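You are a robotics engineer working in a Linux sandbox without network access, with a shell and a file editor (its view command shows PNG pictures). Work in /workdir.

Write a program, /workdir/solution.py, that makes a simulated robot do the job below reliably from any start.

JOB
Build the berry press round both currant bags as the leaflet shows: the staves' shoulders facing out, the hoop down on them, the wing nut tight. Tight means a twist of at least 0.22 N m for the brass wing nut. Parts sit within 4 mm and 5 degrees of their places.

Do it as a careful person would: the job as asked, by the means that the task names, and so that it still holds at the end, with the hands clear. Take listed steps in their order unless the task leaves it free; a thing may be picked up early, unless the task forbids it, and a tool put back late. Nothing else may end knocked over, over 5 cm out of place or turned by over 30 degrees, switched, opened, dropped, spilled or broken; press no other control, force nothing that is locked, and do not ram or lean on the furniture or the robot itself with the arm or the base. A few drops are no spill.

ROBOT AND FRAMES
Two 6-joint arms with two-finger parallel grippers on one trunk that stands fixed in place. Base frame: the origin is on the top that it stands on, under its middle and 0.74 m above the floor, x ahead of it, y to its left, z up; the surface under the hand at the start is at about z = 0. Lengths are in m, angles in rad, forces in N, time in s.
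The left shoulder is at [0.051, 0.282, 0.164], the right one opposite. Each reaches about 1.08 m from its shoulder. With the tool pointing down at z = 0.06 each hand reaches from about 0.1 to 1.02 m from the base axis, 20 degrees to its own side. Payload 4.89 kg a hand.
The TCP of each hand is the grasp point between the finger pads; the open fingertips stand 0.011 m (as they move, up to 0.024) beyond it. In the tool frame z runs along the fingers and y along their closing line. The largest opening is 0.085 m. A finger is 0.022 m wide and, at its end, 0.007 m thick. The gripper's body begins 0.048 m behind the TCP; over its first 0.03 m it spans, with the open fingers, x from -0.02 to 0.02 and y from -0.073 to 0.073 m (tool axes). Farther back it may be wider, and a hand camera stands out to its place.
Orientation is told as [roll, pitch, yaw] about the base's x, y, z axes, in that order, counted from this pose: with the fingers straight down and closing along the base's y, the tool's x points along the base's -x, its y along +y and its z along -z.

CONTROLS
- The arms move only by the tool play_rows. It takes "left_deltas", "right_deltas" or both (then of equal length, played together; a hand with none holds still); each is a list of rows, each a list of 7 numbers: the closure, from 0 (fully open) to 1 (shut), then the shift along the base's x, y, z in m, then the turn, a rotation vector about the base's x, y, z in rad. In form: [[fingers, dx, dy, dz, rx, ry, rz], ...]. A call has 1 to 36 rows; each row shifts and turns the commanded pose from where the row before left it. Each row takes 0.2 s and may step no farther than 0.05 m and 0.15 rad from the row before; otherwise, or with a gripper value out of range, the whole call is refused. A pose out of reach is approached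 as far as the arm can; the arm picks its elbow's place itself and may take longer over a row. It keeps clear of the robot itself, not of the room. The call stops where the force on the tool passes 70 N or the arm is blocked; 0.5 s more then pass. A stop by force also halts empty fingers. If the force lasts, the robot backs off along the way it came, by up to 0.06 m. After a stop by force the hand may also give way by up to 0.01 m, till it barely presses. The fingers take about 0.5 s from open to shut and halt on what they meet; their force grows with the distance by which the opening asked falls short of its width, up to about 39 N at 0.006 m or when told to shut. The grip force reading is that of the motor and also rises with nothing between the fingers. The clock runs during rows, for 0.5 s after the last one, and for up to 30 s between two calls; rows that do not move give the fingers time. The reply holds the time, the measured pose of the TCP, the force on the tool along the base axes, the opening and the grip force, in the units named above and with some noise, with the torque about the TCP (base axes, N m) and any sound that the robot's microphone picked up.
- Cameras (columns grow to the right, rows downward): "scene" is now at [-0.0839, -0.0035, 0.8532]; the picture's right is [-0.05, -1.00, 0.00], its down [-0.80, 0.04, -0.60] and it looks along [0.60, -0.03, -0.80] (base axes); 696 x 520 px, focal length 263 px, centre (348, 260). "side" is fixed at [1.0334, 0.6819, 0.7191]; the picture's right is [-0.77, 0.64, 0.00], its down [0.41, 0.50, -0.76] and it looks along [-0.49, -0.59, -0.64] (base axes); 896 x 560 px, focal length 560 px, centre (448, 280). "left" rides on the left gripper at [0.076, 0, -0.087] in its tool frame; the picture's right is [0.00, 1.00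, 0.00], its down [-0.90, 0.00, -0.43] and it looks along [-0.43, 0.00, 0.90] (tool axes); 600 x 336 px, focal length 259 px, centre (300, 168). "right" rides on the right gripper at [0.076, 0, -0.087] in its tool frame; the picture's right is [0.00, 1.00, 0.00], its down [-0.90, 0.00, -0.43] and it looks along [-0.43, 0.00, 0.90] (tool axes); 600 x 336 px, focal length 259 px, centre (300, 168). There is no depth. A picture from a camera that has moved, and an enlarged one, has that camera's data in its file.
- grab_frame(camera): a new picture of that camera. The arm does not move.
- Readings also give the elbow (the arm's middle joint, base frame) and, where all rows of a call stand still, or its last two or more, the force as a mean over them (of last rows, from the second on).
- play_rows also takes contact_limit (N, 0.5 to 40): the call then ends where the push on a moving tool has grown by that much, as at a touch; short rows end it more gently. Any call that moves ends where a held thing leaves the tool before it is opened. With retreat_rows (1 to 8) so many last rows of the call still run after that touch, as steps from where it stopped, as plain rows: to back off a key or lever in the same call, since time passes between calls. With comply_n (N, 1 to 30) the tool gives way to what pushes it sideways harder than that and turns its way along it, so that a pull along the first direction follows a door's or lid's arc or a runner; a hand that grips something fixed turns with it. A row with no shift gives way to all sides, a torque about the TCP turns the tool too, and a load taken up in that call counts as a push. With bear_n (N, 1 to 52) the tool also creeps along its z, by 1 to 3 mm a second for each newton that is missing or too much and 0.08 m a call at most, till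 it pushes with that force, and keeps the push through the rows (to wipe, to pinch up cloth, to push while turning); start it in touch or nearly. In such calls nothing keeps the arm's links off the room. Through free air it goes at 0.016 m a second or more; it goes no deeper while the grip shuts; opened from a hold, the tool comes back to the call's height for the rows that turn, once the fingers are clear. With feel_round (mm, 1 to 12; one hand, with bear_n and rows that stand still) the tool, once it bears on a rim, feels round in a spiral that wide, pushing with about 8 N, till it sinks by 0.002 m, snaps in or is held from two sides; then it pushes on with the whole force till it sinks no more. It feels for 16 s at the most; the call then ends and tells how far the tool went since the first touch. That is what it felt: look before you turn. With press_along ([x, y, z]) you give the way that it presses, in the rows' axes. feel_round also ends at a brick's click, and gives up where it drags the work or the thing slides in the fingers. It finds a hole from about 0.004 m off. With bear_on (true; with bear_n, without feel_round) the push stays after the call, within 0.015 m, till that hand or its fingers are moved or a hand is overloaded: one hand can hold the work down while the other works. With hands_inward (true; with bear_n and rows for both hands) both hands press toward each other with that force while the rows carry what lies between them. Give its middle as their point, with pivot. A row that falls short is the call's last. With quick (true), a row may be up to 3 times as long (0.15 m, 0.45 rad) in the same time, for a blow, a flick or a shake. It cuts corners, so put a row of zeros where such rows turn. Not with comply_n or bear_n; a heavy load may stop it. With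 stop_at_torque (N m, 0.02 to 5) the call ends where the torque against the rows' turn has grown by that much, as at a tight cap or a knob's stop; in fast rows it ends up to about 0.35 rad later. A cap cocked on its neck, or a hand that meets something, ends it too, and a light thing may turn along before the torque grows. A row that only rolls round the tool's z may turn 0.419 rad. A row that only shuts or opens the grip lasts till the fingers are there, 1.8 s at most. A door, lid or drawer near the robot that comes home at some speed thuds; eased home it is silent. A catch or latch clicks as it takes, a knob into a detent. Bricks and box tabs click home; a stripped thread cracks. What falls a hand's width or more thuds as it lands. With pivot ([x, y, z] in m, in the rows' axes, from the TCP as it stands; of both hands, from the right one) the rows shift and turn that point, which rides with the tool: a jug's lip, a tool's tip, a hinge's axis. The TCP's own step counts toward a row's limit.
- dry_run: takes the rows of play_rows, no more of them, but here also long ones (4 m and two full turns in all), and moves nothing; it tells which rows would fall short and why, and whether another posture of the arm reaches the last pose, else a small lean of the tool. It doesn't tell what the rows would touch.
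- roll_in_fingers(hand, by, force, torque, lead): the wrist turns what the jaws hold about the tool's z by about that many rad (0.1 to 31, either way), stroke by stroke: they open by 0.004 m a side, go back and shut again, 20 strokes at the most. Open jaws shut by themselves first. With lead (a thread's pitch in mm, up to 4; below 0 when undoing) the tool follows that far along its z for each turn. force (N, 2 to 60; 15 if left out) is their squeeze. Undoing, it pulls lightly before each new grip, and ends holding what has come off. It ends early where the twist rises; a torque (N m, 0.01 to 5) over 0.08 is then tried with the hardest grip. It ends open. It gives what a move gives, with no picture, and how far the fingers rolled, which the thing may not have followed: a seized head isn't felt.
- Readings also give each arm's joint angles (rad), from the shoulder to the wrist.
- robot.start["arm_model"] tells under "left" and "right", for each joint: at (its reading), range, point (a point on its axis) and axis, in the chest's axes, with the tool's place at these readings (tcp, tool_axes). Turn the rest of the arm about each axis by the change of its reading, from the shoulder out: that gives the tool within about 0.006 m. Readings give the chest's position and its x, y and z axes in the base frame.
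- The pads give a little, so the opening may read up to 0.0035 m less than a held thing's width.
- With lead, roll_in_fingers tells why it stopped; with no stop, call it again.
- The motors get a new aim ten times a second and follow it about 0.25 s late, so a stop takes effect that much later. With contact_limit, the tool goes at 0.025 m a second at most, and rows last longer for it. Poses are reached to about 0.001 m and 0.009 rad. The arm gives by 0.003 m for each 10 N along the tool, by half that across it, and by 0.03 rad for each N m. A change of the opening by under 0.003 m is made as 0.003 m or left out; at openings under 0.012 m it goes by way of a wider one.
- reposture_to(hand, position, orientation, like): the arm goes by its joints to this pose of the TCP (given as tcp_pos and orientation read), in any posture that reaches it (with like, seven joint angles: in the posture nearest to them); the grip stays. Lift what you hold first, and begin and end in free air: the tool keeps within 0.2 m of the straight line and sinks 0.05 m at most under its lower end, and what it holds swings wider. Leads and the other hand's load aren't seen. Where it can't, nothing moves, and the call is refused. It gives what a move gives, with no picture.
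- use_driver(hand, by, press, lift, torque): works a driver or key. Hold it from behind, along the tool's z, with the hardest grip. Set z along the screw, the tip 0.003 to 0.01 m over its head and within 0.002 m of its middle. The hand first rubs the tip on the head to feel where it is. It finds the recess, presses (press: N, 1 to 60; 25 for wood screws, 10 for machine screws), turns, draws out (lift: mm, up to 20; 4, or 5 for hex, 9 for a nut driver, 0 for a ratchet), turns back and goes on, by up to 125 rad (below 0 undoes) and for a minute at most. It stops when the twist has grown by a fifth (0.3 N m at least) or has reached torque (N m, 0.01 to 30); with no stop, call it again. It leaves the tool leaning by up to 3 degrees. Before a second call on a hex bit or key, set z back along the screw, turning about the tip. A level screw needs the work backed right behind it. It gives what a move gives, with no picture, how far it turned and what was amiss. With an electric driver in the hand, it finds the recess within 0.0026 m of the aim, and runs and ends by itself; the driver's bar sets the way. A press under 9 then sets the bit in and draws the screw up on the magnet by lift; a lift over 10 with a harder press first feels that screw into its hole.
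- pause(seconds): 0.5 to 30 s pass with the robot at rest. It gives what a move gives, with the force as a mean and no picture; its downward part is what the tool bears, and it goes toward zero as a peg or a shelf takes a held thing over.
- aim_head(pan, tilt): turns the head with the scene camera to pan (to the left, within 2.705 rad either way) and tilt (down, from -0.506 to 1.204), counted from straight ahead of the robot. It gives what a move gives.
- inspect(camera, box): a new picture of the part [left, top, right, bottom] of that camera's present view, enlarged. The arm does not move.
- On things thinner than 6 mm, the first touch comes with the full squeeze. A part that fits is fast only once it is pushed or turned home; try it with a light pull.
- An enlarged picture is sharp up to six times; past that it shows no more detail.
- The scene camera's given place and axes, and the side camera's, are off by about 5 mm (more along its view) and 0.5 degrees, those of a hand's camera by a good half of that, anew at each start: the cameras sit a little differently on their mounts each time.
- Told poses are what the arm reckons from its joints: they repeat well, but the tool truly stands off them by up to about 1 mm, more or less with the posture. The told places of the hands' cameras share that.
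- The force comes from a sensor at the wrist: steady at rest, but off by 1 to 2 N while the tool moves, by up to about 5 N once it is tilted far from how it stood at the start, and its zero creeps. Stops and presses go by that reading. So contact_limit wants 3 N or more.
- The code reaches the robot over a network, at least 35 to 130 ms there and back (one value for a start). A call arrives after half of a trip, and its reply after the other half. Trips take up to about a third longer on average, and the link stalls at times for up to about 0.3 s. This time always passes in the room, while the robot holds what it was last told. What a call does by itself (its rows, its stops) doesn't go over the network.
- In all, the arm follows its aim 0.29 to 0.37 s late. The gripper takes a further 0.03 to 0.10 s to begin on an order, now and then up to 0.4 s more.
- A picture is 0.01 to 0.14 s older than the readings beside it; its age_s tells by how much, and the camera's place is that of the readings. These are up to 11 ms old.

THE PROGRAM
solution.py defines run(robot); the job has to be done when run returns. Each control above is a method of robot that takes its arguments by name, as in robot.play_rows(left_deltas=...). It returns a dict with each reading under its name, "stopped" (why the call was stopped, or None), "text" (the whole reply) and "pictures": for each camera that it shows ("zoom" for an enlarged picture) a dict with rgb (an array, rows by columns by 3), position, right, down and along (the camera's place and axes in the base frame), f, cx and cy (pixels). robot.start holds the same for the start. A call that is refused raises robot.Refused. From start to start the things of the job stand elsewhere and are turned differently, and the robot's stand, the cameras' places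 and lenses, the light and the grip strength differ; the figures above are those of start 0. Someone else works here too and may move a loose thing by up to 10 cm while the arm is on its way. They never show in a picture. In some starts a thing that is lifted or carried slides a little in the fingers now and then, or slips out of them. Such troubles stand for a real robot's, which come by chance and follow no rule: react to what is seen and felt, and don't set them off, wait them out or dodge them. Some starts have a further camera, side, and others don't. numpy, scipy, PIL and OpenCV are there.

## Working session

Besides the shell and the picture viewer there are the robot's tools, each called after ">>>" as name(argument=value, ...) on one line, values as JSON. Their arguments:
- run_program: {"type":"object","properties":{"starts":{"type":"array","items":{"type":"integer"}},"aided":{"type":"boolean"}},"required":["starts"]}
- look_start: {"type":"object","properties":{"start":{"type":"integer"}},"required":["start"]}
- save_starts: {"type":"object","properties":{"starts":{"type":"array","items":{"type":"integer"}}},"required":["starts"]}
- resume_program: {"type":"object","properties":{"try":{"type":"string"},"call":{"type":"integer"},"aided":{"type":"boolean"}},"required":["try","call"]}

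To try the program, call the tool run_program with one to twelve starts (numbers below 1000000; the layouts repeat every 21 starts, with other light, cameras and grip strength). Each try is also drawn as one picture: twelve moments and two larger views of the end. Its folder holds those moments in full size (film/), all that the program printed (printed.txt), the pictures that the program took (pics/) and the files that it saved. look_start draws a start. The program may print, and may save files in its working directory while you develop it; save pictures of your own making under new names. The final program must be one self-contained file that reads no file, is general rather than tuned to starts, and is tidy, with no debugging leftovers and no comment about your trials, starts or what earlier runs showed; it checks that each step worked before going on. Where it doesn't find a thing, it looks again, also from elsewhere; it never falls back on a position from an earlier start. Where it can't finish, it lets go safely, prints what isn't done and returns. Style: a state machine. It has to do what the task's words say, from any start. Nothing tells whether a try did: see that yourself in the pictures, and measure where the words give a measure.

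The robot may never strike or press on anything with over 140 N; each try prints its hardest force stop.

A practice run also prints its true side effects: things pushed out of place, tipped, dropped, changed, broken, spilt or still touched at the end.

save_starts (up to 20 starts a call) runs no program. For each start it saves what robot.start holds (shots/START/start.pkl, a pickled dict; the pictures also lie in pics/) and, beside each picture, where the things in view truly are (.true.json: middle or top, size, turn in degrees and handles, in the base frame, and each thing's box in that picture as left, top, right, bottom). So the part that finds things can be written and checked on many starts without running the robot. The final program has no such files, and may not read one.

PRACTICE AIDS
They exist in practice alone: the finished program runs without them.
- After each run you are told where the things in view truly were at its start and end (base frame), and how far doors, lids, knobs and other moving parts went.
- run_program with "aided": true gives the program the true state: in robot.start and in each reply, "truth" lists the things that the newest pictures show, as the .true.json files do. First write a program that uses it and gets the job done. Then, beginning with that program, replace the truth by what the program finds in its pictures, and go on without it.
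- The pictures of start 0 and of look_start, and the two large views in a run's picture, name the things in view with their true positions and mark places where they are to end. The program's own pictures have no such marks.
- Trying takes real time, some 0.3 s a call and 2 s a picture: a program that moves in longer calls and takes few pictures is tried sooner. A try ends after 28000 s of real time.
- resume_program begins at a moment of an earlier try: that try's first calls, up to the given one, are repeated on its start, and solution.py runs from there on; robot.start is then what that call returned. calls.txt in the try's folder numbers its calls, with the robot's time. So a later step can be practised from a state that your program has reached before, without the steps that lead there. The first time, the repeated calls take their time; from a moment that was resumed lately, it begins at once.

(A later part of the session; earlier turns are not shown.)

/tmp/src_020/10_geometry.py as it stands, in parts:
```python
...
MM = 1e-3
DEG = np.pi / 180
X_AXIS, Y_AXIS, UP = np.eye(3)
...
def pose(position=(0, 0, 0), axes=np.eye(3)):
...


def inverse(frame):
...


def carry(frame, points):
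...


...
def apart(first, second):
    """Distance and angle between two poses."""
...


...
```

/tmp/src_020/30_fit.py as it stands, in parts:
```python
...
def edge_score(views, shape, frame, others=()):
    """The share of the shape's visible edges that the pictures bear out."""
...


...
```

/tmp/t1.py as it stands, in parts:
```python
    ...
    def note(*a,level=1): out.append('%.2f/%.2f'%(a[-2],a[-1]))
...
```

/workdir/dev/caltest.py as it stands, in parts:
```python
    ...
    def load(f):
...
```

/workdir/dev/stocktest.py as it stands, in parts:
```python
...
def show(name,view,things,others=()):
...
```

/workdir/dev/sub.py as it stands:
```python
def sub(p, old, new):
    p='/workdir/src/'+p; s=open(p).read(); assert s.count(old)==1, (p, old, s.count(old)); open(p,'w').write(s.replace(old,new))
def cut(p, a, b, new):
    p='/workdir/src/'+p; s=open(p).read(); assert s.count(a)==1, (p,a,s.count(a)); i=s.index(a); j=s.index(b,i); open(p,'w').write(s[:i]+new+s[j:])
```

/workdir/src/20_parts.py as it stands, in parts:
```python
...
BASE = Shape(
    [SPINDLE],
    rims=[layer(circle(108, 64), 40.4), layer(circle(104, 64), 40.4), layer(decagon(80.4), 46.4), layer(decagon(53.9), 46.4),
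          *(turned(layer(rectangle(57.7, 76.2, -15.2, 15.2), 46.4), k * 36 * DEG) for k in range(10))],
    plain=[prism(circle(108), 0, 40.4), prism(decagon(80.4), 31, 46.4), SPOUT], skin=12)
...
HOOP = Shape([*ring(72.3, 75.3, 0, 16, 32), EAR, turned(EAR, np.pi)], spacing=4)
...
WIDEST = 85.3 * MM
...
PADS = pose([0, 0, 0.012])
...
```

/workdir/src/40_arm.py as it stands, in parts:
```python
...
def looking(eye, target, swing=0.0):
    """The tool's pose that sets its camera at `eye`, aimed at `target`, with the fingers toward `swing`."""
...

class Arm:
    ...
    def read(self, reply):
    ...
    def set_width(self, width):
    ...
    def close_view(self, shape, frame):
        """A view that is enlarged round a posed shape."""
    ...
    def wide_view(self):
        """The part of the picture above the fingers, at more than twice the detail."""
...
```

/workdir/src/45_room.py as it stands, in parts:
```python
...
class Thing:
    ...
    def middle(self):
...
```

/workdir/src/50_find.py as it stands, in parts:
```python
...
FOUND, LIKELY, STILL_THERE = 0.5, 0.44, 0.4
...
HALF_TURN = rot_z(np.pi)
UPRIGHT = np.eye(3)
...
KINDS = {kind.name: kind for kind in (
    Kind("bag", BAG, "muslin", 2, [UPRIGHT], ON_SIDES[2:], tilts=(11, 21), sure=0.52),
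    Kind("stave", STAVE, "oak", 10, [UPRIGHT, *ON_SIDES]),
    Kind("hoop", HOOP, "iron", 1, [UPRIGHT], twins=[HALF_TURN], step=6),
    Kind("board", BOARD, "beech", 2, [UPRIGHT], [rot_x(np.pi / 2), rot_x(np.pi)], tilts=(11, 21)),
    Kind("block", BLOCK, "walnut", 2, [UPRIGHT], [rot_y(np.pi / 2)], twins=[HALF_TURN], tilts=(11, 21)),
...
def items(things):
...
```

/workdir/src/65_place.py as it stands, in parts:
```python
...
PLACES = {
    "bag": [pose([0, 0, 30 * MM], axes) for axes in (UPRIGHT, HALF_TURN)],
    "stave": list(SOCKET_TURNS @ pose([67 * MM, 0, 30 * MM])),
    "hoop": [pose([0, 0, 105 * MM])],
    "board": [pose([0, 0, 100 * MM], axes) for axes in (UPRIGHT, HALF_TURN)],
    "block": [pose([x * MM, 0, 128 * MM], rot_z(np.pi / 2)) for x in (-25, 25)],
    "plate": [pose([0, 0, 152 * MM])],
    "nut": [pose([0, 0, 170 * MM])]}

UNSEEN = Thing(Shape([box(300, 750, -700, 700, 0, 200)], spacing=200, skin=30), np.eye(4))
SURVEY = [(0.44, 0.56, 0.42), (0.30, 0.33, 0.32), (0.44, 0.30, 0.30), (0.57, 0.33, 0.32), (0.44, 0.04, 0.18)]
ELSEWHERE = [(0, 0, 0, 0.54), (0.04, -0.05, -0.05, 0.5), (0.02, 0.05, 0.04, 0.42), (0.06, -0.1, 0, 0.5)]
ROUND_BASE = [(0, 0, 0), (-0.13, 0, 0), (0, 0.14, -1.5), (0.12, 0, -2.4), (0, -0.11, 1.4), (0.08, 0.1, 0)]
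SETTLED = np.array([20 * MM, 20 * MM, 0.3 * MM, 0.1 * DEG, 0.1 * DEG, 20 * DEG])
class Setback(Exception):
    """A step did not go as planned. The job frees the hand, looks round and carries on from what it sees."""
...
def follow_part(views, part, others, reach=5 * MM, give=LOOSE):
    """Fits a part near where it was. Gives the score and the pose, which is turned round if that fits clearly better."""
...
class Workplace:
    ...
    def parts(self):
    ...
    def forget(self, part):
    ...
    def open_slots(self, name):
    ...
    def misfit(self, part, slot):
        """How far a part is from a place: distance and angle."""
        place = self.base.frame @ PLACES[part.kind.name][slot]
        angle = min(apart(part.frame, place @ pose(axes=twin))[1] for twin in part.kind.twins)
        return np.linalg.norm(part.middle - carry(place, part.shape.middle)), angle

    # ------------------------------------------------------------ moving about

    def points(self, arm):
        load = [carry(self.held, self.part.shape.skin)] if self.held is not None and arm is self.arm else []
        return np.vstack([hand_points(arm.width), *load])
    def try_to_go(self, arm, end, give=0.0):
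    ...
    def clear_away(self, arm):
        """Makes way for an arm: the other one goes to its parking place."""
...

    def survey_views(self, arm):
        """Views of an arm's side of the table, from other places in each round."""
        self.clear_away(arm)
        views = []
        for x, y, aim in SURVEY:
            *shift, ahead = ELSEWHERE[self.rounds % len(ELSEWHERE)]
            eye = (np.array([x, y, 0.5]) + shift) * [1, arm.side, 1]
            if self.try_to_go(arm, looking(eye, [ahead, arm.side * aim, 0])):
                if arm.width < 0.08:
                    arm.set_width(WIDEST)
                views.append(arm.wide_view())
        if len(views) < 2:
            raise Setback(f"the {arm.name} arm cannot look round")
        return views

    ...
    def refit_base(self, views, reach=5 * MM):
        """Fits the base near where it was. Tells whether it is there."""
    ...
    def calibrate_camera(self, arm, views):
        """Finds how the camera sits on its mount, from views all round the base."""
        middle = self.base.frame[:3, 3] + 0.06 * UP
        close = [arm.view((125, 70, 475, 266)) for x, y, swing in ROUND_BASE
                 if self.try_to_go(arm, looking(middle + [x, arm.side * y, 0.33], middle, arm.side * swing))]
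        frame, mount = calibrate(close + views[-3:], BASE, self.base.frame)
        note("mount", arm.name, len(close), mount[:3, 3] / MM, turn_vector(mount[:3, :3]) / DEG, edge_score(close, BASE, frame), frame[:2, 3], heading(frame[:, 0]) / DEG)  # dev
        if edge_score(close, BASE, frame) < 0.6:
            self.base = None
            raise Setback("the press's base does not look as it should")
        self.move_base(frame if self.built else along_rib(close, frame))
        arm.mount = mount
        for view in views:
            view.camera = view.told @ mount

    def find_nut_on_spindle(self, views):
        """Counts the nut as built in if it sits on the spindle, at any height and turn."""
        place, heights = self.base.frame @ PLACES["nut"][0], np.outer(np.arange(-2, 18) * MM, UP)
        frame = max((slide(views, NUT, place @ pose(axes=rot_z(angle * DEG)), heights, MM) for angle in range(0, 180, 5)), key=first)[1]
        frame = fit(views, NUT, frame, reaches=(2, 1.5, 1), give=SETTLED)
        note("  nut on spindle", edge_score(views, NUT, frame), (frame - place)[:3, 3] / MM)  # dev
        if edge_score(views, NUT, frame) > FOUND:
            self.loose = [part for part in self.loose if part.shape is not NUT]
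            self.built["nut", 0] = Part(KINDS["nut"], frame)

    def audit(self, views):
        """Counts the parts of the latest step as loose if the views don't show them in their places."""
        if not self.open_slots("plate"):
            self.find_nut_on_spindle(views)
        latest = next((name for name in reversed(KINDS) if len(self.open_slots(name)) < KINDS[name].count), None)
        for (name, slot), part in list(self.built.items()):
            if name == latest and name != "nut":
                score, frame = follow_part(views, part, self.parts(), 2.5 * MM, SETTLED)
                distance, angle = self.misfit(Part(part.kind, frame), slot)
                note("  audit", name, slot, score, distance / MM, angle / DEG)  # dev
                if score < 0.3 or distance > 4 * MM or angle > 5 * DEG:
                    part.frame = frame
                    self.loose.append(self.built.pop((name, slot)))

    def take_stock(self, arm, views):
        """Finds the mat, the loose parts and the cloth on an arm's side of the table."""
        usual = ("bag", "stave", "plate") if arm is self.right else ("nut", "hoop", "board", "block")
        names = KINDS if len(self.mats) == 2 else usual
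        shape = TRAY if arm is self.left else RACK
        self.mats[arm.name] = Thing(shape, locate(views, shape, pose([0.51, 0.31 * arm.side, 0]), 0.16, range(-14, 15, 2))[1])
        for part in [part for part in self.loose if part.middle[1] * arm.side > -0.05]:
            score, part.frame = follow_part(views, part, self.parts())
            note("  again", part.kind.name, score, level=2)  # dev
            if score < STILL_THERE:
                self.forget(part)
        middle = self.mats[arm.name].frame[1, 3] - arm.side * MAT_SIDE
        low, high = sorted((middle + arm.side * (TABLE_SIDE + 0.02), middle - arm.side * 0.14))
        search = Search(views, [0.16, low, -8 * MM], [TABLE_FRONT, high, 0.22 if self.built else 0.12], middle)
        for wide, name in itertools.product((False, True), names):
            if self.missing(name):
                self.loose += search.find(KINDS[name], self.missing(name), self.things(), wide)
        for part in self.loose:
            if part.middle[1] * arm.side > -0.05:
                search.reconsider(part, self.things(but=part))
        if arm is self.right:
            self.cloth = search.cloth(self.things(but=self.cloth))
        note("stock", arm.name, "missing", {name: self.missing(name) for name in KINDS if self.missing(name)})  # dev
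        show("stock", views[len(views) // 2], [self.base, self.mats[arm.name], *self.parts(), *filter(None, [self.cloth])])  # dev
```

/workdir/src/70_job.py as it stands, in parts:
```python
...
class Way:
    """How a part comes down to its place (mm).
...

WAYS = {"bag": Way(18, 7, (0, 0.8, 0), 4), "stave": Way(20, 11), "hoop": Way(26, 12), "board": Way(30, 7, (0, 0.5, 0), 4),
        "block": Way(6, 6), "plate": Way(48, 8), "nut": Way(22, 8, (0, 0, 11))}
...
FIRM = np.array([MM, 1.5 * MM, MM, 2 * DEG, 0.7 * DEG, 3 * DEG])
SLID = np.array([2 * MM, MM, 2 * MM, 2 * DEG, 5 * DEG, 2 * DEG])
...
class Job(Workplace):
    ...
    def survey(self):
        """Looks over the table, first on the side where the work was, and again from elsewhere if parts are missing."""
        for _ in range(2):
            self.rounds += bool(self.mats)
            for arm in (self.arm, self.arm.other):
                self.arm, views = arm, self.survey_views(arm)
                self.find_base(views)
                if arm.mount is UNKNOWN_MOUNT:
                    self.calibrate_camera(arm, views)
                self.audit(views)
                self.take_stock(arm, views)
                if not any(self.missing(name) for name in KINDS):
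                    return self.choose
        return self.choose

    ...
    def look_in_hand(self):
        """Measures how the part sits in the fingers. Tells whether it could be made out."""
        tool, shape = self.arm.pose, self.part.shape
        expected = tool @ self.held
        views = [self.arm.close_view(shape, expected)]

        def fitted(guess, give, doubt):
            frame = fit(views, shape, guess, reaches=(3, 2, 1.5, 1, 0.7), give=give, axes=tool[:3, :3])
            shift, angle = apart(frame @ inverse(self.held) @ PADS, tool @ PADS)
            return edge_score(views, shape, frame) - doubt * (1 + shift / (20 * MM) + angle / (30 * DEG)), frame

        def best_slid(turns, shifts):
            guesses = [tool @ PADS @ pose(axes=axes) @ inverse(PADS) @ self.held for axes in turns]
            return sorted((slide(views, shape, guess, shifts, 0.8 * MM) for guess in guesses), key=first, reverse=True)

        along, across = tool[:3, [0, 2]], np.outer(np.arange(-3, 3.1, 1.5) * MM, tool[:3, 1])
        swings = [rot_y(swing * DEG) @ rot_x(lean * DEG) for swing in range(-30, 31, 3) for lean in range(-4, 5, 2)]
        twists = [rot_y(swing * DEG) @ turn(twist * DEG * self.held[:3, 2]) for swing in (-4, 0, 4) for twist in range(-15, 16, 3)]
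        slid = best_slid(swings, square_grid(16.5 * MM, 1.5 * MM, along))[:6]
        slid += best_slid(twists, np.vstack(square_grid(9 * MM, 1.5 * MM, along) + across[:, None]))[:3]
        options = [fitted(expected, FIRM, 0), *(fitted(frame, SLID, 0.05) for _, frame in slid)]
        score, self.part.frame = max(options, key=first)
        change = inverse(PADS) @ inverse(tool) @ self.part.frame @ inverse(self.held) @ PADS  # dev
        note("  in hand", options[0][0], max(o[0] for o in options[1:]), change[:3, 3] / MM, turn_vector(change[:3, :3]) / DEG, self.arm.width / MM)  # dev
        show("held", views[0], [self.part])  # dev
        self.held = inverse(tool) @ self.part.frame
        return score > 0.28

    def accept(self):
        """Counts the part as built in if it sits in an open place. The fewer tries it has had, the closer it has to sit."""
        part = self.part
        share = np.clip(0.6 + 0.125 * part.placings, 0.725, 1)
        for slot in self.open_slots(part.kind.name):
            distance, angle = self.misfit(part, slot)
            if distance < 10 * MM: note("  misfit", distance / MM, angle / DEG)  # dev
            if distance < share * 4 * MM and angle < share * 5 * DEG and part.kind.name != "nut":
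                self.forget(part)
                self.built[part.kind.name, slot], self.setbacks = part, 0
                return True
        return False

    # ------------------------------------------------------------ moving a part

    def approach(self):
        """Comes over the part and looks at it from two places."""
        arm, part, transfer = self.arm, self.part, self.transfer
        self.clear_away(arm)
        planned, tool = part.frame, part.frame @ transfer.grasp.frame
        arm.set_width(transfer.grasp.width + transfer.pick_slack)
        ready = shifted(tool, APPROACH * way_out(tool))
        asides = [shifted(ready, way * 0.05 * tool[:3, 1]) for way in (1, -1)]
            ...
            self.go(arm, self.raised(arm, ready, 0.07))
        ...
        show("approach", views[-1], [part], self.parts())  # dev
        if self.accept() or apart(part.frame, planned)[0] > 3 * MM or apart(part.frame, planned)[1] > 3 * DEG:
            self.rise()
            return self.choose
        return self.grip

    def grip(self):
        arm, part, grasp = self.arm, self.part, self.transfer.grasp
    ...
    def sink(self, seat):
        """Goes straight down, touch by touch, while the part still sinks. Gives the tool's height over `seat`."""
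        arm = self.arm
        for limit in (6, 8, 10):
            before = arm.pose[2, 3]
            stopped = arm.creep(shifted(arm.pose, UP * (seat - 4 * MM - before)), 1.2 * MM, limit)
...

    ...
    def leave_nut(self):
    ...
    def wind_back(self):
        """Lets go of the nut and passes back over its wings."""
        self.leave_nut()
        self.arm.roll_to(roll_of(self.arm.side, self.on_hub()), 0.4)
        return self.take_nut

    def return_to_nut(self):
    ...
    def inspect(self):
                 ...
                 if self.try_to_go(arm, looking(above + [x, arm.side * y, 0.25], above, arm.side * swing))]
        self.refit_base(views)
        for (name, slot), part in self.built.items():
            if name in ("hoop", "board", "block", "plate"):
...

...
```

```bash
cd /workdir; cat > /tmp/e2.py <<'EOF'
exec(open('/workdir/dev/sub.py').read())
sub('65_place.py','''    "bag": [pose([0, 0, 30 * MM], axes) for axes in (UPRIGHT, HALF_TURN)],''',
 '''    "bag": [pose(axes=axes) @ pose([0, 0.5 * MM, 31 * MM]) for axes in (UPRIGHT, HALF_TURN)],''')
sub('65_place.py','''    "nut": [pose([0, 0, 170 * MM])]}
''','''    "nut": [pose([0, 0, 170 * MM])]}
LEEWAYS = np.linspace((2.4 * MM, 2.5 * DEG), (4 * MM, 5 * DEG), 4)
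CLOSE, FAIR, ALLOWED = 0, 1, 3
''')
sub('65_place.py','''        return np.linalg.norm(part.middle - carry(place, part.shape.middle)), angle
''','''        return np.linalg.norm(part.middle - carry(place, part.shape.middle)), angle

    def sits(self, part, slot, leeway):
        """Whether a part sits in a place. The leeway widens, up to what the job allows, each time it is put in anew."""
        return np.all(self.misfit(part, slot) < LEEWAYS[np.clip(part.placings - 1, leeway, ALLOWED)])
''')
sub('65_place.py','''    def find_nut_on_spindle(self, views):''','''    def work_views(self):
        """Views of the press from over it and from two sides."""
        arm, top = self.arm, self.base.frame[:3, 3] + UP * max(part.middle[2] for part in self.built.values())
        return [arm.close_view(BASE, self.base.frame) for x, y, swing in ROUND_BASE[:3]
                if self.try_to_go(arm, looking(top + [x, arm.side * y, 0.25], top, arm.side * swing))]

    def find_nut_on_spindle(self, views):''')
cut('65_place.py','''    def audit(self, views):''','''    def take_stock(self, arm, views):''','''    def audit(self, views, leeway):
        """Counts the parts of the latest step as loose if the views don't show them in their places."""
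        if not self.open_slots("plate"):
            self.find_nut_on_spindle(views)
        latest = next((name for name in reversed(KINDS) if len(self.open_slots(name)) < KINDS[name].count), None)
        for (name, slot), part in list(self.built.items()):
            if name == latest and name != "nut":
                score, part.frame = follow_part(views, part, self.parts(), 2.5 * MM, SETTLED)
                note("  audit", name, slot, score, self.misfit(part, slot)[0] / MM, self.misfit(part, slot)[1] / DEG)  # dev
                if score < 0.3 or not self.sits(part, slot, leeway):
                    self.loose.append(self.built.pop((name, slot)))

''')
sub('70_job.py','''"bag": Way(18, 7, (0, 0.8, 0), 4)''','''"bag": Way(18, 7, (0, 1, 0), 4)''')
sub('70_job.py','''                self.audit(views)
''','''                self.audit(views, ALLOWED)
''')
cut('70_job.py','''    def accept(self):''','''    # ------------------------------------------------------------ moving a part''','''    def accept(self):
        """Counts the part as built in if it sits closely in an open place."""
        part, name = self.part, self.part.kind.name
        for slot in self.open_slots(name):
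            if self.misfit(part, slot)[0] < 10 * MM: note("  misfit", self.misfit(part, slot)[0] / MM, self.misfit(part, slot)[1] / DEG)  # dev
            if name != "nut" and self.sits(part, slot, CLOSE):
                self.forget(part)
                self.built[name, slot], self.setbacks = part, 0
                return True
        return False

''')
sub('70_job.py','''            shift, angle = apart(frame @ inverse(self.held) @ PADS, tool @ PADS)
            return edge_score(views, shape, frame) - doubt * (1 + shift / (20 * MM) + angle / (30 * DEG)), frame
''','''            pads = frame @ inverse(self.held) @ PADS
            shift, angle = apart(pads, tool @ PADS)
            sideways = min(np.linalg.norm((pads - tool @ PADS)[:2, 3]) / (2.5 * MM), 1.2)
            return edge_score(views, shape, frame) - doubt * (1 + sideways + shift / (20 * MM) + angle / (30 * DEG)), frame
''')
sub('70_job.py','''        options = [fitted(expected, FIRM, 0), *(fitted(frame, SLID, 0.05) for _, frame in slid)]''',
 '''        options = [fitted(expected, FIRM, 0), *(fitted(frame, SLID, 0.04) for _, frame in slid)]''')
sub('70_job.py','''        self.accept()
        if self.leaflet_aside:
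            self.leaflet_aside = 0.0
            return self.make_room
        return self.choose
''','''        kind = self.part.kind
        if self.accept() and kind.count > 1 and not self.open_slots(kind.name):
            return self.review
        return self.carry_on

    def review(self):
        """Looks whether a step's later parts have left the earlier ones in their places."""
        views = self.work_views()
        if not self.refit_base(views):
            raise Setback("the press's base is not where it was")
        self.audit(views, FAIR)
        show("review", views[-1], list(self.built.values()))  # dev
        return self.carry_on

    def carry_on(self):
        if self.leaflet_aside:
            self.leaflet_aside = 0.0
            return self.make_room
        return self.choose
''')
cut('70_job.py','''        arm = self.arm
        self.leave_nut()
        self.tight = True''','''        self.refit_base(views)
        for (name, slot), part in self.built.items():''','''        self.leave_nut()
        self.tight = True
        views = self.work_views()
''')
sub('70_job.py','''                distance, angle = self.misfit(part, slot)
                note("  final", name, slot, score, distance / MM, angle / DEG, level=0)  # dev
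                if score > FOUND and (distance > 4 * MM or angle > 5 * DEG):
''','''                note("  final", name, slot, score, self.misfit(part, slot)[0] / MM, self.misfit(part, slot)[1] / DEG, level=0)  # dev
                if score > FOUND and not self.sits(part, slot, ALLOWED):
''')
EOF
python3 /tmp/e2.py; ./build.sh; cat src/40_arm.py | grep -n "def close_view" -B 22 -A 22; grep -n "def looking" -A 12 src/*.py
```

```text
2420 solution.py
140-    def creep(self, end, step, limit):
141-        """Moves in short rows till it is there or touches something. Gives the reason if it stopped."""
142-        length, angle = apart(self.pose, end)
143-        count = int(max(length / step, angle / (3 * DEG))) + 1
144-        return self.follow([between(self.pose, end, (k + 1) / count) for k in range(count)], contact_limit=limit)
145-
146-    def set_width(self, width):
147-        self.closure = float(np.clip(1 - width / WIDEST, 0, 1))
148-        return self.follow([self.pose] * 3)
149-
150-    def hand(self):
151-        return [(fingers(round(min(self.width, WIDEST) / MM)), self.pose)]
152-
153-    def picture(self, window=None):
154-        """The camera's whole picture, or an enlarged window (left, top, right, bottom) of it."""
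155-        if window is None:
156-            return self.robot.grab_frame(camera=self.name)["pictures"][self.name]
157-        return self.robot.inspect(camera=self.name, box=[int(v) for v in window])["pictures"]["zoom"]
158-
159-    def view(self, window=None):
160-        return View(self.picture(window), self.mount, self.hand())
161-
162:    def close_view(self, shape, frame):
163-        """A view that is enlarged round a posed shape."""
164-        camera = self.pose @ pose(LENS, np.column_stack([Y_AXIS, np.cross(SIGHT, Y_AXIS), SIGHT])) @ self.mount
165-        local = carry(inverse(camera) @ frame, shape.corners)
166-        pixels = np.clip(PICTURE / 2 + self.focal * local[:, :2] / np.maximum(local[:, 2:], 0.02), 0, PICTURE)
167-        low, high = pixels.min(0), pixels.max(0)
168-        size = PICTURE / 12 * np.clip(np.ceil(12 * ((high - low + 36) / PICTURE).max()), 4, 12)
169-        corner = np.clip(np.round((low + high - size) / 2), 0, PICTURE - size)
170-        return self.view(None if size[0] == PICTURE[0] else [*corner, *(corner + size)])
171-
172-    def wide_view(self):
173-        """The part of the picture above the fingers, at more than twice the detail."""
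174-        tiles = [[self.picture((u, v, u + 250, v + 140)) for u in (50, 300)] for v in (0, 140)]
175-        whole = np.vstack([np.hstack([tile["rgb"] for tile in row]) for row in tiles])
176-        return View(dict(tiles[0][0], rgb=whole), self.mount, self.hand())
src/40_arm.py:82:def looking(eye, target, swing=0.0):
src/40_arm.py-83-    """The tool's pose that sets its camera at `eye`, aimed at `target`, with the fingers toward `swing`."""
src/40_arm.py-84-    axes = levelling(-UP, unit(np.subtract(target, eye))) @ rot_z(swing) @ rot_y(np.arctan2(-SIGHT[0], SIGHT[2])) @ DOWN
src/40_arm.py-85-    return pose(eye - axes @ LENS, axes)
src/40_arm.py-86-
src/40_arm.py-87-
src/40_arm.py-88-class Arm:
src/40_arm.py-89-    """One arm with its gripper and its camera."""
src/40_arm.py-90-
src/40_arm.py-91-    def __init__(self, robot, name):
src/40_arm.py-92-        self.robot, self.name, self.side = robot, name, 1 if name == "left" else -1
src/40_arm.py-93-        self.closure, self.mount, self.other = 0.0, UNKNOWN_MOUNT, None
src/40_arm.py-94-        self.parking, self.waiting = pose([0.34, 0.56 * self.side, 0.48], DOWN), pose([0.40, 0.26 * self.side, 0.42], DOWN)
```

```bash
cd /workdir; cat > /tmp/e3.py <<'EOF'
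exec(open('/workdir/dev/sub.py').read())
cut('65_place.py','''    def survey_views(self, arm):''','''        if len(views) < 2:
            raise Setback(f"the {arm.name} arm cannot look round")''','''    def aim_camera(self, arm, eye, target, swing=0.0):
        """Brings an arm's camera to a place and opens the fingers out of its sight. Tells whether there was a way."""
        there = self.try_to_go(arm, looking(eye, target, arm.side * swing))
        if there and arm.width < 0.08:
            arm.set_width(WIDEST)
        return there

    def survey_views(self, arm):
        """Views of an arm's side of the table, from other places in each round."""
        self.clear_away(arm)
        *shift, ahead = ELSEWHERE[self.rounds % len(ELSEWHERE)]
        views = [arm.wide_view() for x, y, aim in SURVEY
                 if self.aim_camera(arm, np.add([x, y, 0.5], shift) * [1, arm.side, 1], [ahead, arm.side * aim, 0])]
''')
sub('65_place.py','''if self.try_to_go(arm, looking(middle + [x, arm.side * y, 0.33], middle, arm.side * swing))]''','''if self.aim_camera(arm, middle + [x, arm.side * y, 0.33], middle, swing)]''')
cut('65_place.py','''    def work_views(self):''','''    def find_nut_on_spindle(self, views):''','''    def work_views(self):
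        """Views of the press from over it and from two sides. They have to show its base where it was."""
        arm, hoop = self.arm, self.base.frame @ PLACES["hoop"][0]
        views = [arm.close_view(HOOP, hoop) for x, y, swing in ROUND_BASE[:3]
                 if self.aim_camera(arm, hoop[:3, 3] + [x, arm.side * y, 0.285], hoop[:3, 3], swing)]
        if not views or not self.refit_base(views):
            raise Setback("the press's base is not where it was")
        return views

''')
sub('70_job.py','''        views = self.work_views()
        if not self.refit_base(views):
            raise Setback("the press's base is not where it was")
        self.audit(views, FAIR)''','''        views = self.work_views()
        self.audit(views, FAIR)''')
sub('70_job.py','''        views = self.work_views()
        self.refit_base(views)
''','''        views = self.work_views()
''')
EOF
python3 /tmp/e3.py; ./build.sh; python3 dev/names.py | tail -5; grep -n "def inspect" -A 16 src/70_job.py
```

```text
2422 solution.py
unused globals ['SHOWN', 'flush', 'json', 'run']
unused attrs ['__getattr__', 'persistent_id', 'persistent_load']
unknown attrs ['FULL', '__dict__']
520:    def inspect(self):
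521-        """Lets go of the tight nut and looks whether the plate and the blocks have kept their places."""
522-        self.leave_nut()
523-        self.tight = True
524-        views = self.work_views()
525-        for (name, slot), part in self.built.items():
526-            if name in ("hoop", "board", "block", "plate"):
527-                score, part.frame = follow_part(views, part, self.parts(), 2.5 * MM, RESTING)
528-                note("  final", name, slot, score, self.misfit(part, slot)[0] / MM, self.misfit(part, slot)[1] / DEG, level=0)  # dev
529-                if score > FOUND and not self.sits(part, slot, ALLOWED):
530-                    self.trouble = Stuck(f"the {name} has left its place under the nut")
531-        show("final", views[-1], list(self.built.values()))  # dev
532-        return self.tidy
533-
534-    # ------------------------------------------------------------ after a setback, and at the end
535-
536-    def recover(self):
```

>>> run_program(starts=[49,50,51,52,53,54,55])

```text
start 49: the program ran to its end; ended at 1654 s after 910 calls; force stops 0; side effects: none; picture: runs/034_start49/film.png
truly, at the start (base frame, m): red press base middle [0.466, 0.089, 0.099], turned 91.0 degrees; oak press stave middle [0.547, -0.279, 0.056], turned -83.0 degrees; oak press stave middle [0.607, -0.178, 0.056], turned 21.0 degrees; oak press stave middle [0.402, -0.205, 0.056], turned 180.0 degrees; oak press stave middle [0.354, -0.204, 0.048], turned 144.0 degrees; oak press stave middle [0.402, -0.093, 0.056], turned 180.0 degrees; oak press stave middle [0.513, -0.082, 0.056], turned 166.0 degrees; oak press stave middle [0.457, -0.408, 0.015], turned -1.0 degrees; oak press stave middle [0.467, -0.205, 0.056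], turned 0.0 degrees; oak press stave middle [0.467, -0.149, 0.056], turned 0.0 degrees; oak press stave middle [0.467, -0.093, 0.056], turned 0.0 degrees; muslin currant bag middle [0.539, -0.197, 0.043], turned -93.0 degrees; half-round press board middle [0.577, 0.571, 0.019], turned -6.0 degrees; dark press block middle [0.419, 0.537, 0.02], turned -96.0 degrees; muslin currant bag middle [0.67, -0.311, 0.039], turned -115.0 degrees; half-round press board middle [0.649, 0.341, 0.019], turned -100.0 degrees
truly, at the end (base frame, m): red press base middle [0.466, 0.089, 0.099], turned 91.0 degrees; oak press stave middle [0.497, 0.035, 0.078], turned -54.0 degrees; oak press stave middle [0.52, 0.07, 0.078], turned -17.0 degrees; oak press stave middle [0.393, 0.109, 0.078], turned 163.0 degrees; oak press stave middle [0.393, 0.068, 0.078], turned -161.0 degrees; oak press stave middle [0.416, 0.143, 0.078], turned 127.0 degrees; oak press stave middle [0.456, 0.157, 0.078], turned 91.0 degrees; oak press stave middle [0.457, 0.023, 0.078], turned -89.0 degrees; oak press stave middle [0.418, 0.035, 0.078], turned -125.0 degrees; oak press stave middle [0.52, 0.111, 0.078], turned 18.0 degrees; oak press stave middle [0.495, 0.144, 0.078], turned 54.0 degrees; muslin currant bag middle [0.487, 0.088, 0.065], turned -91.0 degrees; half-round press board middle [0.425, 0.09, 0.114], turned 91.0 degrees; dark press block middle [0.458, 0.115, 0.14], turned 91.0 degrees; muslin currant bag middle [0.425, 0.091, 0.065], turned 90.0 degrees; half-round press board middle [0.489, 0.09, 0.114], turned -89.0 degrees
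!! Setback the stave did not come up
!! Setback the right arm did not arrive: stopped in row 13 (right hand): the held thing left the tool; the commanded pose is now the measured one
!! Setback the left arm did not arrive: stopped in row 6 (left hand): the held thing left the tool; the commanded pose is now the measured one
!! Setback the left arm did not arrive: stopped in row 5 (left hand): the held thing left the tool; the commanded pose is now the measured one
!! Setback the right arm did not arrive: stopped in row 13 (right hand): the held thing left the tool; the commanded pose is now the measured one
  final hoop 0 0.611 0.719 0.418
  final board 1 0.662 1.33 1.13
  final board 0 0.614 1.15 0.371
  final block 0 0.613 1.02 0.607
  final block 1 0.68 1.65 0.946
  final plate 0 0.72 1.01 0.239
The press is built and its nut is tight.

start 50: the program ran to its end; ended at 1280 s after 640 calls; force stops 0; side effects: none; picture: runs/034_start50/film.png
truly, at the start (base frame, m): red press base middle [0.482, -0.055, 0.099], turned 90.0 degrees; oak press stave middle [0.402, -0.467, 0.056], turned 180.0 degrees; oak press stave middle [0.538, -0.289, 0.056], turned -172.0 degrees; oak press stave middle [0.322, -0.227, 0.048], turned 94.0 degrees; oak press stave middle [0.402, -0.299, 0.056], turned 180.0 degrees; oak press stave middle [0.353, -0.291, 0.048], turned -105.0 degrees; oak press stave middle [0.519, -0.489, 0.056], turned 170.0 degrees; oak press stave middle [0.623, -0.454, 0.056], turned 153.0 degrees; oak press stave middle [0.347, -0.345, 0.048], turned -74.0 degrees; oak press stave middle [0.467, -0.299, 0.056], turned 0.0 degrees; oak press stave middle [0.434, -0.242, 0.056], turned 102.0 degrees; muslin currant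 bag middle [0.62, -0.225, 0.043], turned -150.0 degrees; half-round press board middle [0.617, 0.388, 0.022], turned 55.0 degrees; dark press block middle [0.397, 0.389, 0.02], turned 15.0 degrees; muslin currant bag middle [0.517, -0.384, 0.043], turned 108.0 degrees; half-round press board middle [0.609, 0.183, 0.022], turned -90.0 degrees
truly, at the end (base frame, m): red press base middle [0.482, -0.055, 0.099], turned 90.0 degrees; oak press stave middle [0.512, -0.109, 0.078], turned -54.0 degrees; oak press stave middle [0.432, -0.001, 0.078], turned 127.0 degrees; oak press stave middle [0.51, 0.0, 0.078], turned 55.0 degrees; oak press stave middle [0.408, -0.034, 0.078], turned 162.0 degrees; oak press stave middle [0.536, -0.075, 0.078], turned -17.0 degrees; oak press stave middle [0.472, -0.122, 0.078], turned -90.0 degrees; oak press stave middle [0.433, -0.109, 0.078], turned -125.0 degrees; oak press stave middle [0.409, -0.076, 0.078], turned -161.0 degrees; oak press stave middle [0.535, -0.034, 0.078], turned 20.0 degrees; oak press stave middle [0.472, 0.012, 0.078], turned 91.0 degrees; muslin currant bag middle [0.502, -0.053, 0.065], turned -90.0 degrees; half-round press board middle [0.44, -0.056, 0.114], turned 91.0 degrees; dark press block middle [0.472, -0.03, 0.14], turned -90.0 degrees; muslin currant bag middle [0.441, -0.055, 0.065], turned 90.0 degrees; half-round press board middle [0.505, -0.055, 0.114], turned -90.0 degrees
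  final hoop 0 0.645 0.789 0.198
  final board 1 0.692 0.995 0.554
  final board 0 0.678 0.879 0.253
  final block 0 0.68 1.09 0.899
  final block 1 0.706 1.06 0.849
  final plate 0 0.747 0.513 0.514
The press is built and its nut is tight.

start 51: the program ran to its end; ended at 1424 s after 728 calls; force stops 0; side effects: none; picture: runs/034_start51/film.png
truly, at the start (base frame, m): red press base middle [0.472, -0.1, 0.099], turned 90.0 degrees; oak press stave middle [0.519, -0.629, 0.009], turned 142.0 degrees; oak press stave middle [0.567, -0.212, 0.015], turned -18.0 degrees; oak press stave middle [0.402, -0.405, 0.056], turned 180.0 degrees; oak press stave middle [0.402, -0.349, 0.056], turned 180.0 degrees; oak press stave middle [0.402, -0.293, 0.056], turned 180.0 degrees; oak press stave middle [0.628, -0.516, 0.056], turned -75.0 degrees; oak press stave middle [0.467, -0.461, 0.056], turned 0.0 degrees; oak press stave middle [0.349, -0.363, 0.048], turned 5.0 degrees; oak press stave middle [0.467, -0.349, 0.056], turned 0.0 degrees; oak press stave middle [0.345, -0.244, 0.015], turned -148.0 degrees; muslin currant bag middle [0.553, -0.351, 0.043], turned 92.0 degrees; half-round press board middle [0.643, 0.294, 0.022], turned -105.0 degrees; dark press block middle [0.562, 0.36, 0.02], turned -31.0 degrees; muslin currant bag middle [0.55, -0.475, 0.043], turned -90.0 degrees; half-round press board middle [0.603, 0.142, 0.022], turned -92.0 degrees
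truly, at the end (base frame, m): red press base middle [0.472, -0.1, 0.099], turned 90.0 degrees; oak press stave middle [0.462, -0.167, 0.078], turned -89.0 degrees; oak press stave middle [0.502, -0.154, 0.078], turned -54.0 degrees; oak press stave middle [0.399, -0.079, 0.078], turned 162.0 degrees; oak press stave middle [0.501, -0.046, 0.078], turned 55.0 degrees; oak press stave middle [0.462, -0.033, 0.078], turned 90.0 degrees; oak press stave middle [0.526, -0.121, 0.078], turned -18.0 degrees; oak press stave middle [0.399, -0.12, 0.078], turned -162.0 degrees; oak press stave middle [0.526, -0.08, 0.078], turned 18.0 degrees; oak press stave middle [0.422, -0.046, 0.078], turned 126.0 degrees; oak press stave middle [0.423, -0.154, 0.078], turned -126.0 degrees; muslin currant bag middle [0.432, -0.1, 0.065], turned 90.0 degrees; half-round press board middle [0.429, -0.101, 0.114], turned 90.0 degrees; dark press block middle [0.463, -0.125, 0.14], turned -90.0 degrees; muslin currant bag middle [0.493, -0.099, 0.065], turned -91.0 degrees; half-round press board middle [0.495, -0.1, 0.114], turned -90.0 degrees
  final hoop 0 0.733 0.523 0.443
  final board 1 0.659 1.09 0.49
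  final board 0 0.717 1.1 0.361
  final block 0 0.741 1.12 0.542
  final block 1 0.792 1.42 0.255
  final plate 0 0.786 1.13 0.423
The press is built and its nut is tight.

start 52: the program ran to its end; ended at 1454 s after 743 calls; force stops 0; side effects: none; picture: runs/034_start52/film.png
truly, at the start (base frame, m): red press base middle [0.458, -0.121, 0.099], turned -91.0 degrees; oak press stave middle [0.634, -0.641, 0.009], turned 61.0 degrees; oak press stave middle [0.402, -0.461, 0.056], turned -180.0 degrees; oak press stave middle [0.35, -0.402, 0.048], turned -69.0 degrees; oak press stave middle [0.349, -0.274, 0.048], turned -180.0 degrees; oak press stave middle [0.428, -0.368, 0.056], turned 1.0 degrees; oak press stave middle [0.565, -0.599, 0.009], turned 116.0 degrees; oak press stave middle [0.506, -0.615, 0.015], turned 172.0 degrees; oak press stave middle [0.345, -0.355, 0.048], turned 17.0 degrees; oak press stave middle [0.467, -0.349, 0.056], turned 0.0 degrees; oak press stave middle [0.467, -0.293, 0.056], turned 0.0 degrees; muslin currant bag middle [0.525, -0.364, 0.043], turned -84.0 degrees; half-round press board middle [0.606, 0.274, 0.022], turned 93.0 degrees; dark press block middle [0.469, 0.336, 0.02], turned 17.0 degrees; muslin currant bag middle [0.595, -0.494, 0.043], turned 3.0 degrees; half-round press board middle [0.618, 0.13, 0.022], turned -87.0 degrees
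truly, at the end (base frame, m): red press base middle [0.458, -0.121, 0.099], turned -91.0 degrees; oak press stave middle [0.506, -0.176, 0.078], turned -55.0 degrees; oak press stave middle [0.403, -0.141, 0.078], turned -163.0 degrees; oak press stave middle [0.532, -0.102, 0.078], turned 17.0 degrees; oak press stave middle [0.427, -0.175, 0.078], turned -128.0 degrees; oak press stave middle [0.509, -0.068, 0.078], turned 53.0 degrees; oak press stave middle [0.466, -0.188, 0.078], turned -92.0 degrees; oak press stave middle [0.531, -0.143, 0.078], turned -20.0 degrees; oak press stave middle [0.404, -0.099, 0.078], turned 161.0 degrees; oak press stave middle [0.43, -0.066, 0.078], turned 125.0 degrees; oak press stave middle [0.469, -0.054, 0.078], turned 89.0 degrees; muslin currant bag middle [0.437, -0.12, 0.065], turned 89.0 degrees; half-round press board middle [0.435, -0.121, 0.114], turned 88.0 degrees; dark press block middle [0.468, -0.147, 0.14], turned -91.0 degrees; muslin currant bag middle [0.498, -0.122, 0.065], turned -92.0 degrees; half-round press board middle [0.501, -0.122, 0.114], turned -91.0 degrees
!! Setback the stave did not come up
  final hoop 0 0.685 0.79 0.364
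  final board 0 0.704 1.48 0.488
  final board 1 0.666 0.581 0.711
  final block 1 0.706 0.516 0.652
  final block 0 0.765 0.628 0.923
  final plate 0 0.707 0.211 0.414
The press is built and its nut is tight.

start 53: the program ran to its end; ended at 1227 s after 624 calls; force stops 0; side effects: none; picture: runs/034_start53/film.png
truly, at the start (base frame, m): red press base middle [0.472, -0.1, 0.099], turned 90.0 degrees; oak press stave middle [0.402, -0.517, 0.056], turned -180.0 degrees; oak press stave middle [0.402, -0.461, 0.056], turned -180.0 degrees; oak press stave middle [0.402, -0.405, 0.056], turned -180.0 degrees; oak press stave middle [0.348, -0.404, 0.048], turned -143.0 degrees; oak press stave middle [0.402, -0.293, 0.056], turned -180.0 degrees; oak press stave middle [0.547, -0.39, 0.056], turned -125.0 degrees; oak press stave middle [0.644, -0.298, 0.056], turned -116.0 degrees; oak press stave middle [0.343, -0.336, 0.048], turned -35.0 degrees; oak press stave middle [0.363, -0.285, 0.048], turned -21.0 degrees; oak press stave middle [0.437, -0.399, 0.056], turned -173.0 degrees; muslin currant bag middle [0.537, -0.302, 0.043], turned 97.0 degrees; half-round press board middle [0.629, 0.316, 0.022], turned -83.0 degrees; dark press block middle [0.449, 0.366, 0.019], turned 37.0 degrees; muslin currant bag middle [0.51, -0.483, 0.043], turned 67.0 degrees; half-round press board middle [0.649, 0.101, 0.022], turned 95.0 degrees
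truly, at the end (base frame, m): red press base middle [0.472, -0.1, 0.099], turned 90.0 degrees; oak press stave middle [0.502, -0.154, 0.078], turned -55.0 degrees; oak press stave middle [0.526, -0.121, 0.078], turned -18.0 degrees; oak press stave middle [0.422, -0.154, 0.078], turned -125.0 degrees; oak press stave middle [0.398, -0.121, 0.078], turned -162.0 degrees; oak press stave middle [0.462, -0.033, 0.078], turned 90.0 degrees; oak press stave middle [0.525, -0.079, 0.078], turned 18.0 degrees; oak press stave middle [0.502, -0.046, 0.078], turned 54.0 degrees; oak press stave middle [0.399, -0.079, 0.078], turned 162.0 degrees; oak press stave middle [0.423, -0.045, 0.078], turned 126.0 degrees; oak press stave middle [0.462, -0.167, 0.078], turned -91.0 degrees; muslin currant bag middle [0.492, -0.099, 0.065], turned -93.0 degrees; half-round press board middle [0.43, -0.101, 0.114], turned 90.0 degrees; dark press block middle [0.464, -0.124, 0.14], turned -90.0 degrees; muslin currant bag middle [0.433, -0.099, 0.065], turned 90.0 degrees; half-round press board middle [0.494, -0.1, 0.114], turned -90.0 degrees
  final hoop 0 0.63 0.605 0.332
  final board 0 0.745 0.676 0.569
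  final board 1 0.676 0.745 0.312
  final block 0 0.663 2.37 0.405
  final block 1 0.695 2.7 0.463
  final plate 0 0.731 1.15 0.309
The press is built and its nut is tight.

start 54: the program ran to its end; ended at 1836 s after 1020 calls; force stops 0; side effects: none; picture: runs/034_start54/film.png
truly, at the start (base frame, m): red press base middle [0.472, 0.0, 0.099], turned 90.0 degrees; oak press stave middle [0.444, -0.126, 0.042], turned -6.0 degrees; oak press stave middle [0.606, -0.432, 0.056], turned -123.0 degrees; oak press stave middle [0.314, -0.268, 0.009], turned -67.0 degrees; oak press stave middle [0.402, -0.249, 0.056], turned 180.0 degrees; oak press stave middle [0.402, -0.193, 0.056], turned 180.0 degrees; oak press stave middle [0.494, -0.444, 0.056], turned -177.0 degrees; oak press stave middle [0.658, -0.104, 0.009], turned -151.0 degrees; oak press stave middle [0.467, -0.305, 0.056], turned 0.0 degrees; oak press stave middle [0.352, -0.175, 0.048], turned -58.0 degrees; oak press stave middle [0.355, -0.223, 0.048], turned 66.0 degrees; muslin currant bag middle [0.546, -0.235, 0.043], turned 90.0 degrees; half-round press board middle [0.593, 0.461, 0.021], turned -80.0 degrees; dark press block middle [0.367, 0.438, 0.019], turned -91.0 degrees; muslin currant bag middle [0.55, -0.375, 0.043], turned -90.0 degrees; half-round press board middle [0.648, 0.225, 0.022], turned 119.0 degrees
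truly, at the end (base frame, m): red press base middle [0.472, 0.0, 0.099], turned 90.0 degrees; oak press stave middle [0.501, -0.054, 0.078], turned -55.0 degrees; oak press stave middle [0.398, -0.02, 0.078], turned -161.0 degrees; oak press stave middle [0.422, -0.054, 0.078], turned -126.0 degrees; oak press stave middle [0.422, 0.054, 0.078], turned 126.0 degrees; oak press stave middle [0.462, 0.067, 0.078], turned 91.0 degrees; oak press stave middle [0.526, -0.021, 0.078], turned -18.0 degrees; oak press stave middle [0.462, -0.067, 0.078], turned -91.0 degrees; oak press stave middle [0.526, 0.021, 0.078], turned 19.0 degrees; oak press stave middle [0.501, 0.054, 0.078], turned 54.0 degrees; oak press stave middle [0.398, 0.02, 0.078], turned 162.0 degrees; muslin currant bag middle [0.431, 0.001, 0.065], turned 90.0 degrees; half-round press board middle [0.43, 0.0, 0.114], turned 91.0 degrees; dark press block middle [0.462, -0.025, 0.14], turned 90.0 degrees; muslin currant bag middle [0.492, 0.0, 0.065], turned -91.0 degrees; half-round press board middle [0.495, 0.0, 0.114], turned -90.0 degrees
!! Setback the right arm did not arrive: stopped in row 9 (right hand): the held thing left the tool; the commanded pose is now the measured one
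!! Setback the stave is not where it was
!! Setback the right arm did not arrive: stopped in row 5 (right hand): the held thing left the tool; the commanded pose is now the measured one
!! Setback the stave does not lie as it seemed
!! Setback the stave is not where it was
!! Setback the stave does not lie as it seemed
!! Setback the stave is not where it was
!! Setback the stave is not where it was
  final hoop 0 0.689 0.573 0.2
  final board 1 0.688 0.872 0.235
  final board 0 0.669 0.931 0.585
  final block 0 0.648 0.334 0.47
  final block 1 0.742 0.681 0.63
  final plate 0 0.728 0.891 0.858
The press is built and its nut is tight.

start 55: the program ran to its end; ended at 1554 s after 806 calls; force stops 0; side effects: none; picture: runs/034_start55/film.png
truly, at the start (base frame, m): red press base middle [0.472, 0.1, 0.099], turned 90.0 degrees; oak press stave middle [0.441, -0.435, 0.01], turned 164.0 degrees; oak press stave middle [0.469, -0.05, 0.048], turned 93.0 degrees; oak press stave middle [0.314, -0.231, 0.009], turned -63.0 degrees; oak press stave middle [0.402, -0.149, 0.056], turned -180.0 degrees; oak press stave middle [0.346, -0.092, 0.048], turned -175.0 degrees; oak press stave middle [0.595, -0.277, 0.056], turned 72.0 degrees; oak press stave middle [0.363, -0.025, 0.013], turned 90.0 degrees; oak press stave middle [0.434, -0.21, 0.056], turned -143.0 degrees; oak press stave middle [0.467, -0.149, 0.056], turned 0.0 degrees; oak press stave middle [0.347, -0.154, 0.048], turned 2.0 degrees; muslin currant bag middle [0.547, -0.112, 0.043], turned 48.0 degrees; half-round press board middle [0.659, 0.555, 0.018], turned -83.0 degrees; dark press block middle [0.491, 0.562, 0.019], turned 114.0 degrees; muslin currant bag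 middle [0.581, -0.364, 0.041], turned -50.0 degrees; half-round press board middle [0.654, 0.399, 0.02], turned -161.0 degrees
truly, at the end (base frame, m): red press base middle [0.472, 0.1, 0.099], turned 90.0 degrees; oak press stave middle [0.501, 0.046, 0.078], turned -54.0 degrees; oak press stave middle [0.462, 0.167, 0.078], turned 91.0 degrees; oak press stave middle [0.462, 0.033, 0.078], turned -90.0 degrees; oak press stave middle [0.526, 0.121, 0.078], turned 18.0 degrees; oak press stave middle [0.502, 0.154, 0.078], turned 54.0 degrees; oak press stave middle [0.423, 0.046, 0.078], turned -126.0 degrees; oak press stave middle [0.399, 0.08, 0.078], turned -162.0 degrees; oak press stave middle [0.398, 0.121, 0.078], turned 163.0 degrees; oak press stave middle [0.423, 0.154, 0.078], turned 127.0 degrees; oak press stave middle [0.525, 0.079, 0.078], turned -18.0 degrees; muslin currant bag middle [0.431, 0.102, 0.065], turned 91.0 degrees; half-round press board middle [0.43, 0.1, 0.114], turned 90.0 degrees; dark press block middle [0.462, 0.125, 0.14], turned 152.0 degrees; muslin currant bag middle [0.491, 0.099, 0.065], turned -90.0 degrees; half-round press board middle [0.494, 0.099, 0.114], turned -89.0 degrees
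!! Setback the left arm did not arrive: stopped in row 7 (left hand): the held thing left the tool; the commanded pose is now the measured one
  final hoop 0 0.689 0.655 0.386
  final board 1 0.69 0.577 0.619
  final board 0 0.673 0.488 0.213
  final block 0 0.664 1.15 0.152
  final block 1 0.745 0.126 0.522
  final plate 0 0.757 1.31 0.56
The press is built and its nut is tight.
```

```bash
cd /workdir; python3 - <<'EOF'
import json,glob
for f in sorted(glob.glob('/workdir/shots/*/pics/*scene*.true.json')+glob.glob('/workdir/shots/*/*scene*.true.json'))[:3]:
    t=json.load(open(f)); t=t if isinstance(t,list) else t.get('things',t)
    for x in t:
        if 'block' in str(x.get('name','')): print(f,x)
EOF
grep -n "== block\|left the tool\|!!" runs/034_start55/log.txt | cut -c1-150
```

```text
/workdir/shots/0/pics/000_scene.true.json {'name': 'dark press block', 'centre': [0.658, 0.461, 0.012], 'size': [0.024, 0.09, 0.024], 'yaw': 81.0, 'tilt': 0, 'foot_top_z': [0.0, 0.024], 'box': [221, 235, 236, 255]}
/workdir/shots/1/pics/000_scene.true.json {'name': 'dark press block', 'centre': [0.467, 0.384, 0.02], 'size': [0.024, 0.09, 0.024], 'yaw': 87.0, 'tilt': 0, 'foot_top_z': [0.008, 0.032], 'box': [192, 278, 207, 306]}
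/workdir/shots/10/pics/000_scene.true.json {'name': 'dark press block', 'centre': [0.469, 0.336, 0.02], 'size': [0.024, 0.09, 0.024], 'yaw': 17.0, 'tilt': 0, 'foot_top_z': [0.008, 0.032], 'box': [203, 275, 233, 293]}
654: 586   868 == block 0 left [0.652 0.278 0.017] merit 0.834 16 10 give 0 t 1115.7
682: 610   905 == block 1 left [0.492 0.56 0.02] merit 0.647 16 10 give 0 t 1167.0
695: 622   921     left 36 {} at [462.4 551.1 203.5] roll 2.75 F [-0.3 0.6 -0.2] T [-0.09 -0.07 -0.03] w 0 stopped in row 7 (left hand): the held thin
696: 622   921 !! Setback the left arm did not arrive: stopped in row 7 (left hand): the held thing left the tool; the commanded pose is now the measu
712: 651   947 == block 1 left [0.48 0.62 0.012] merit 0.725 16 10 give 0 t 1221.2
```

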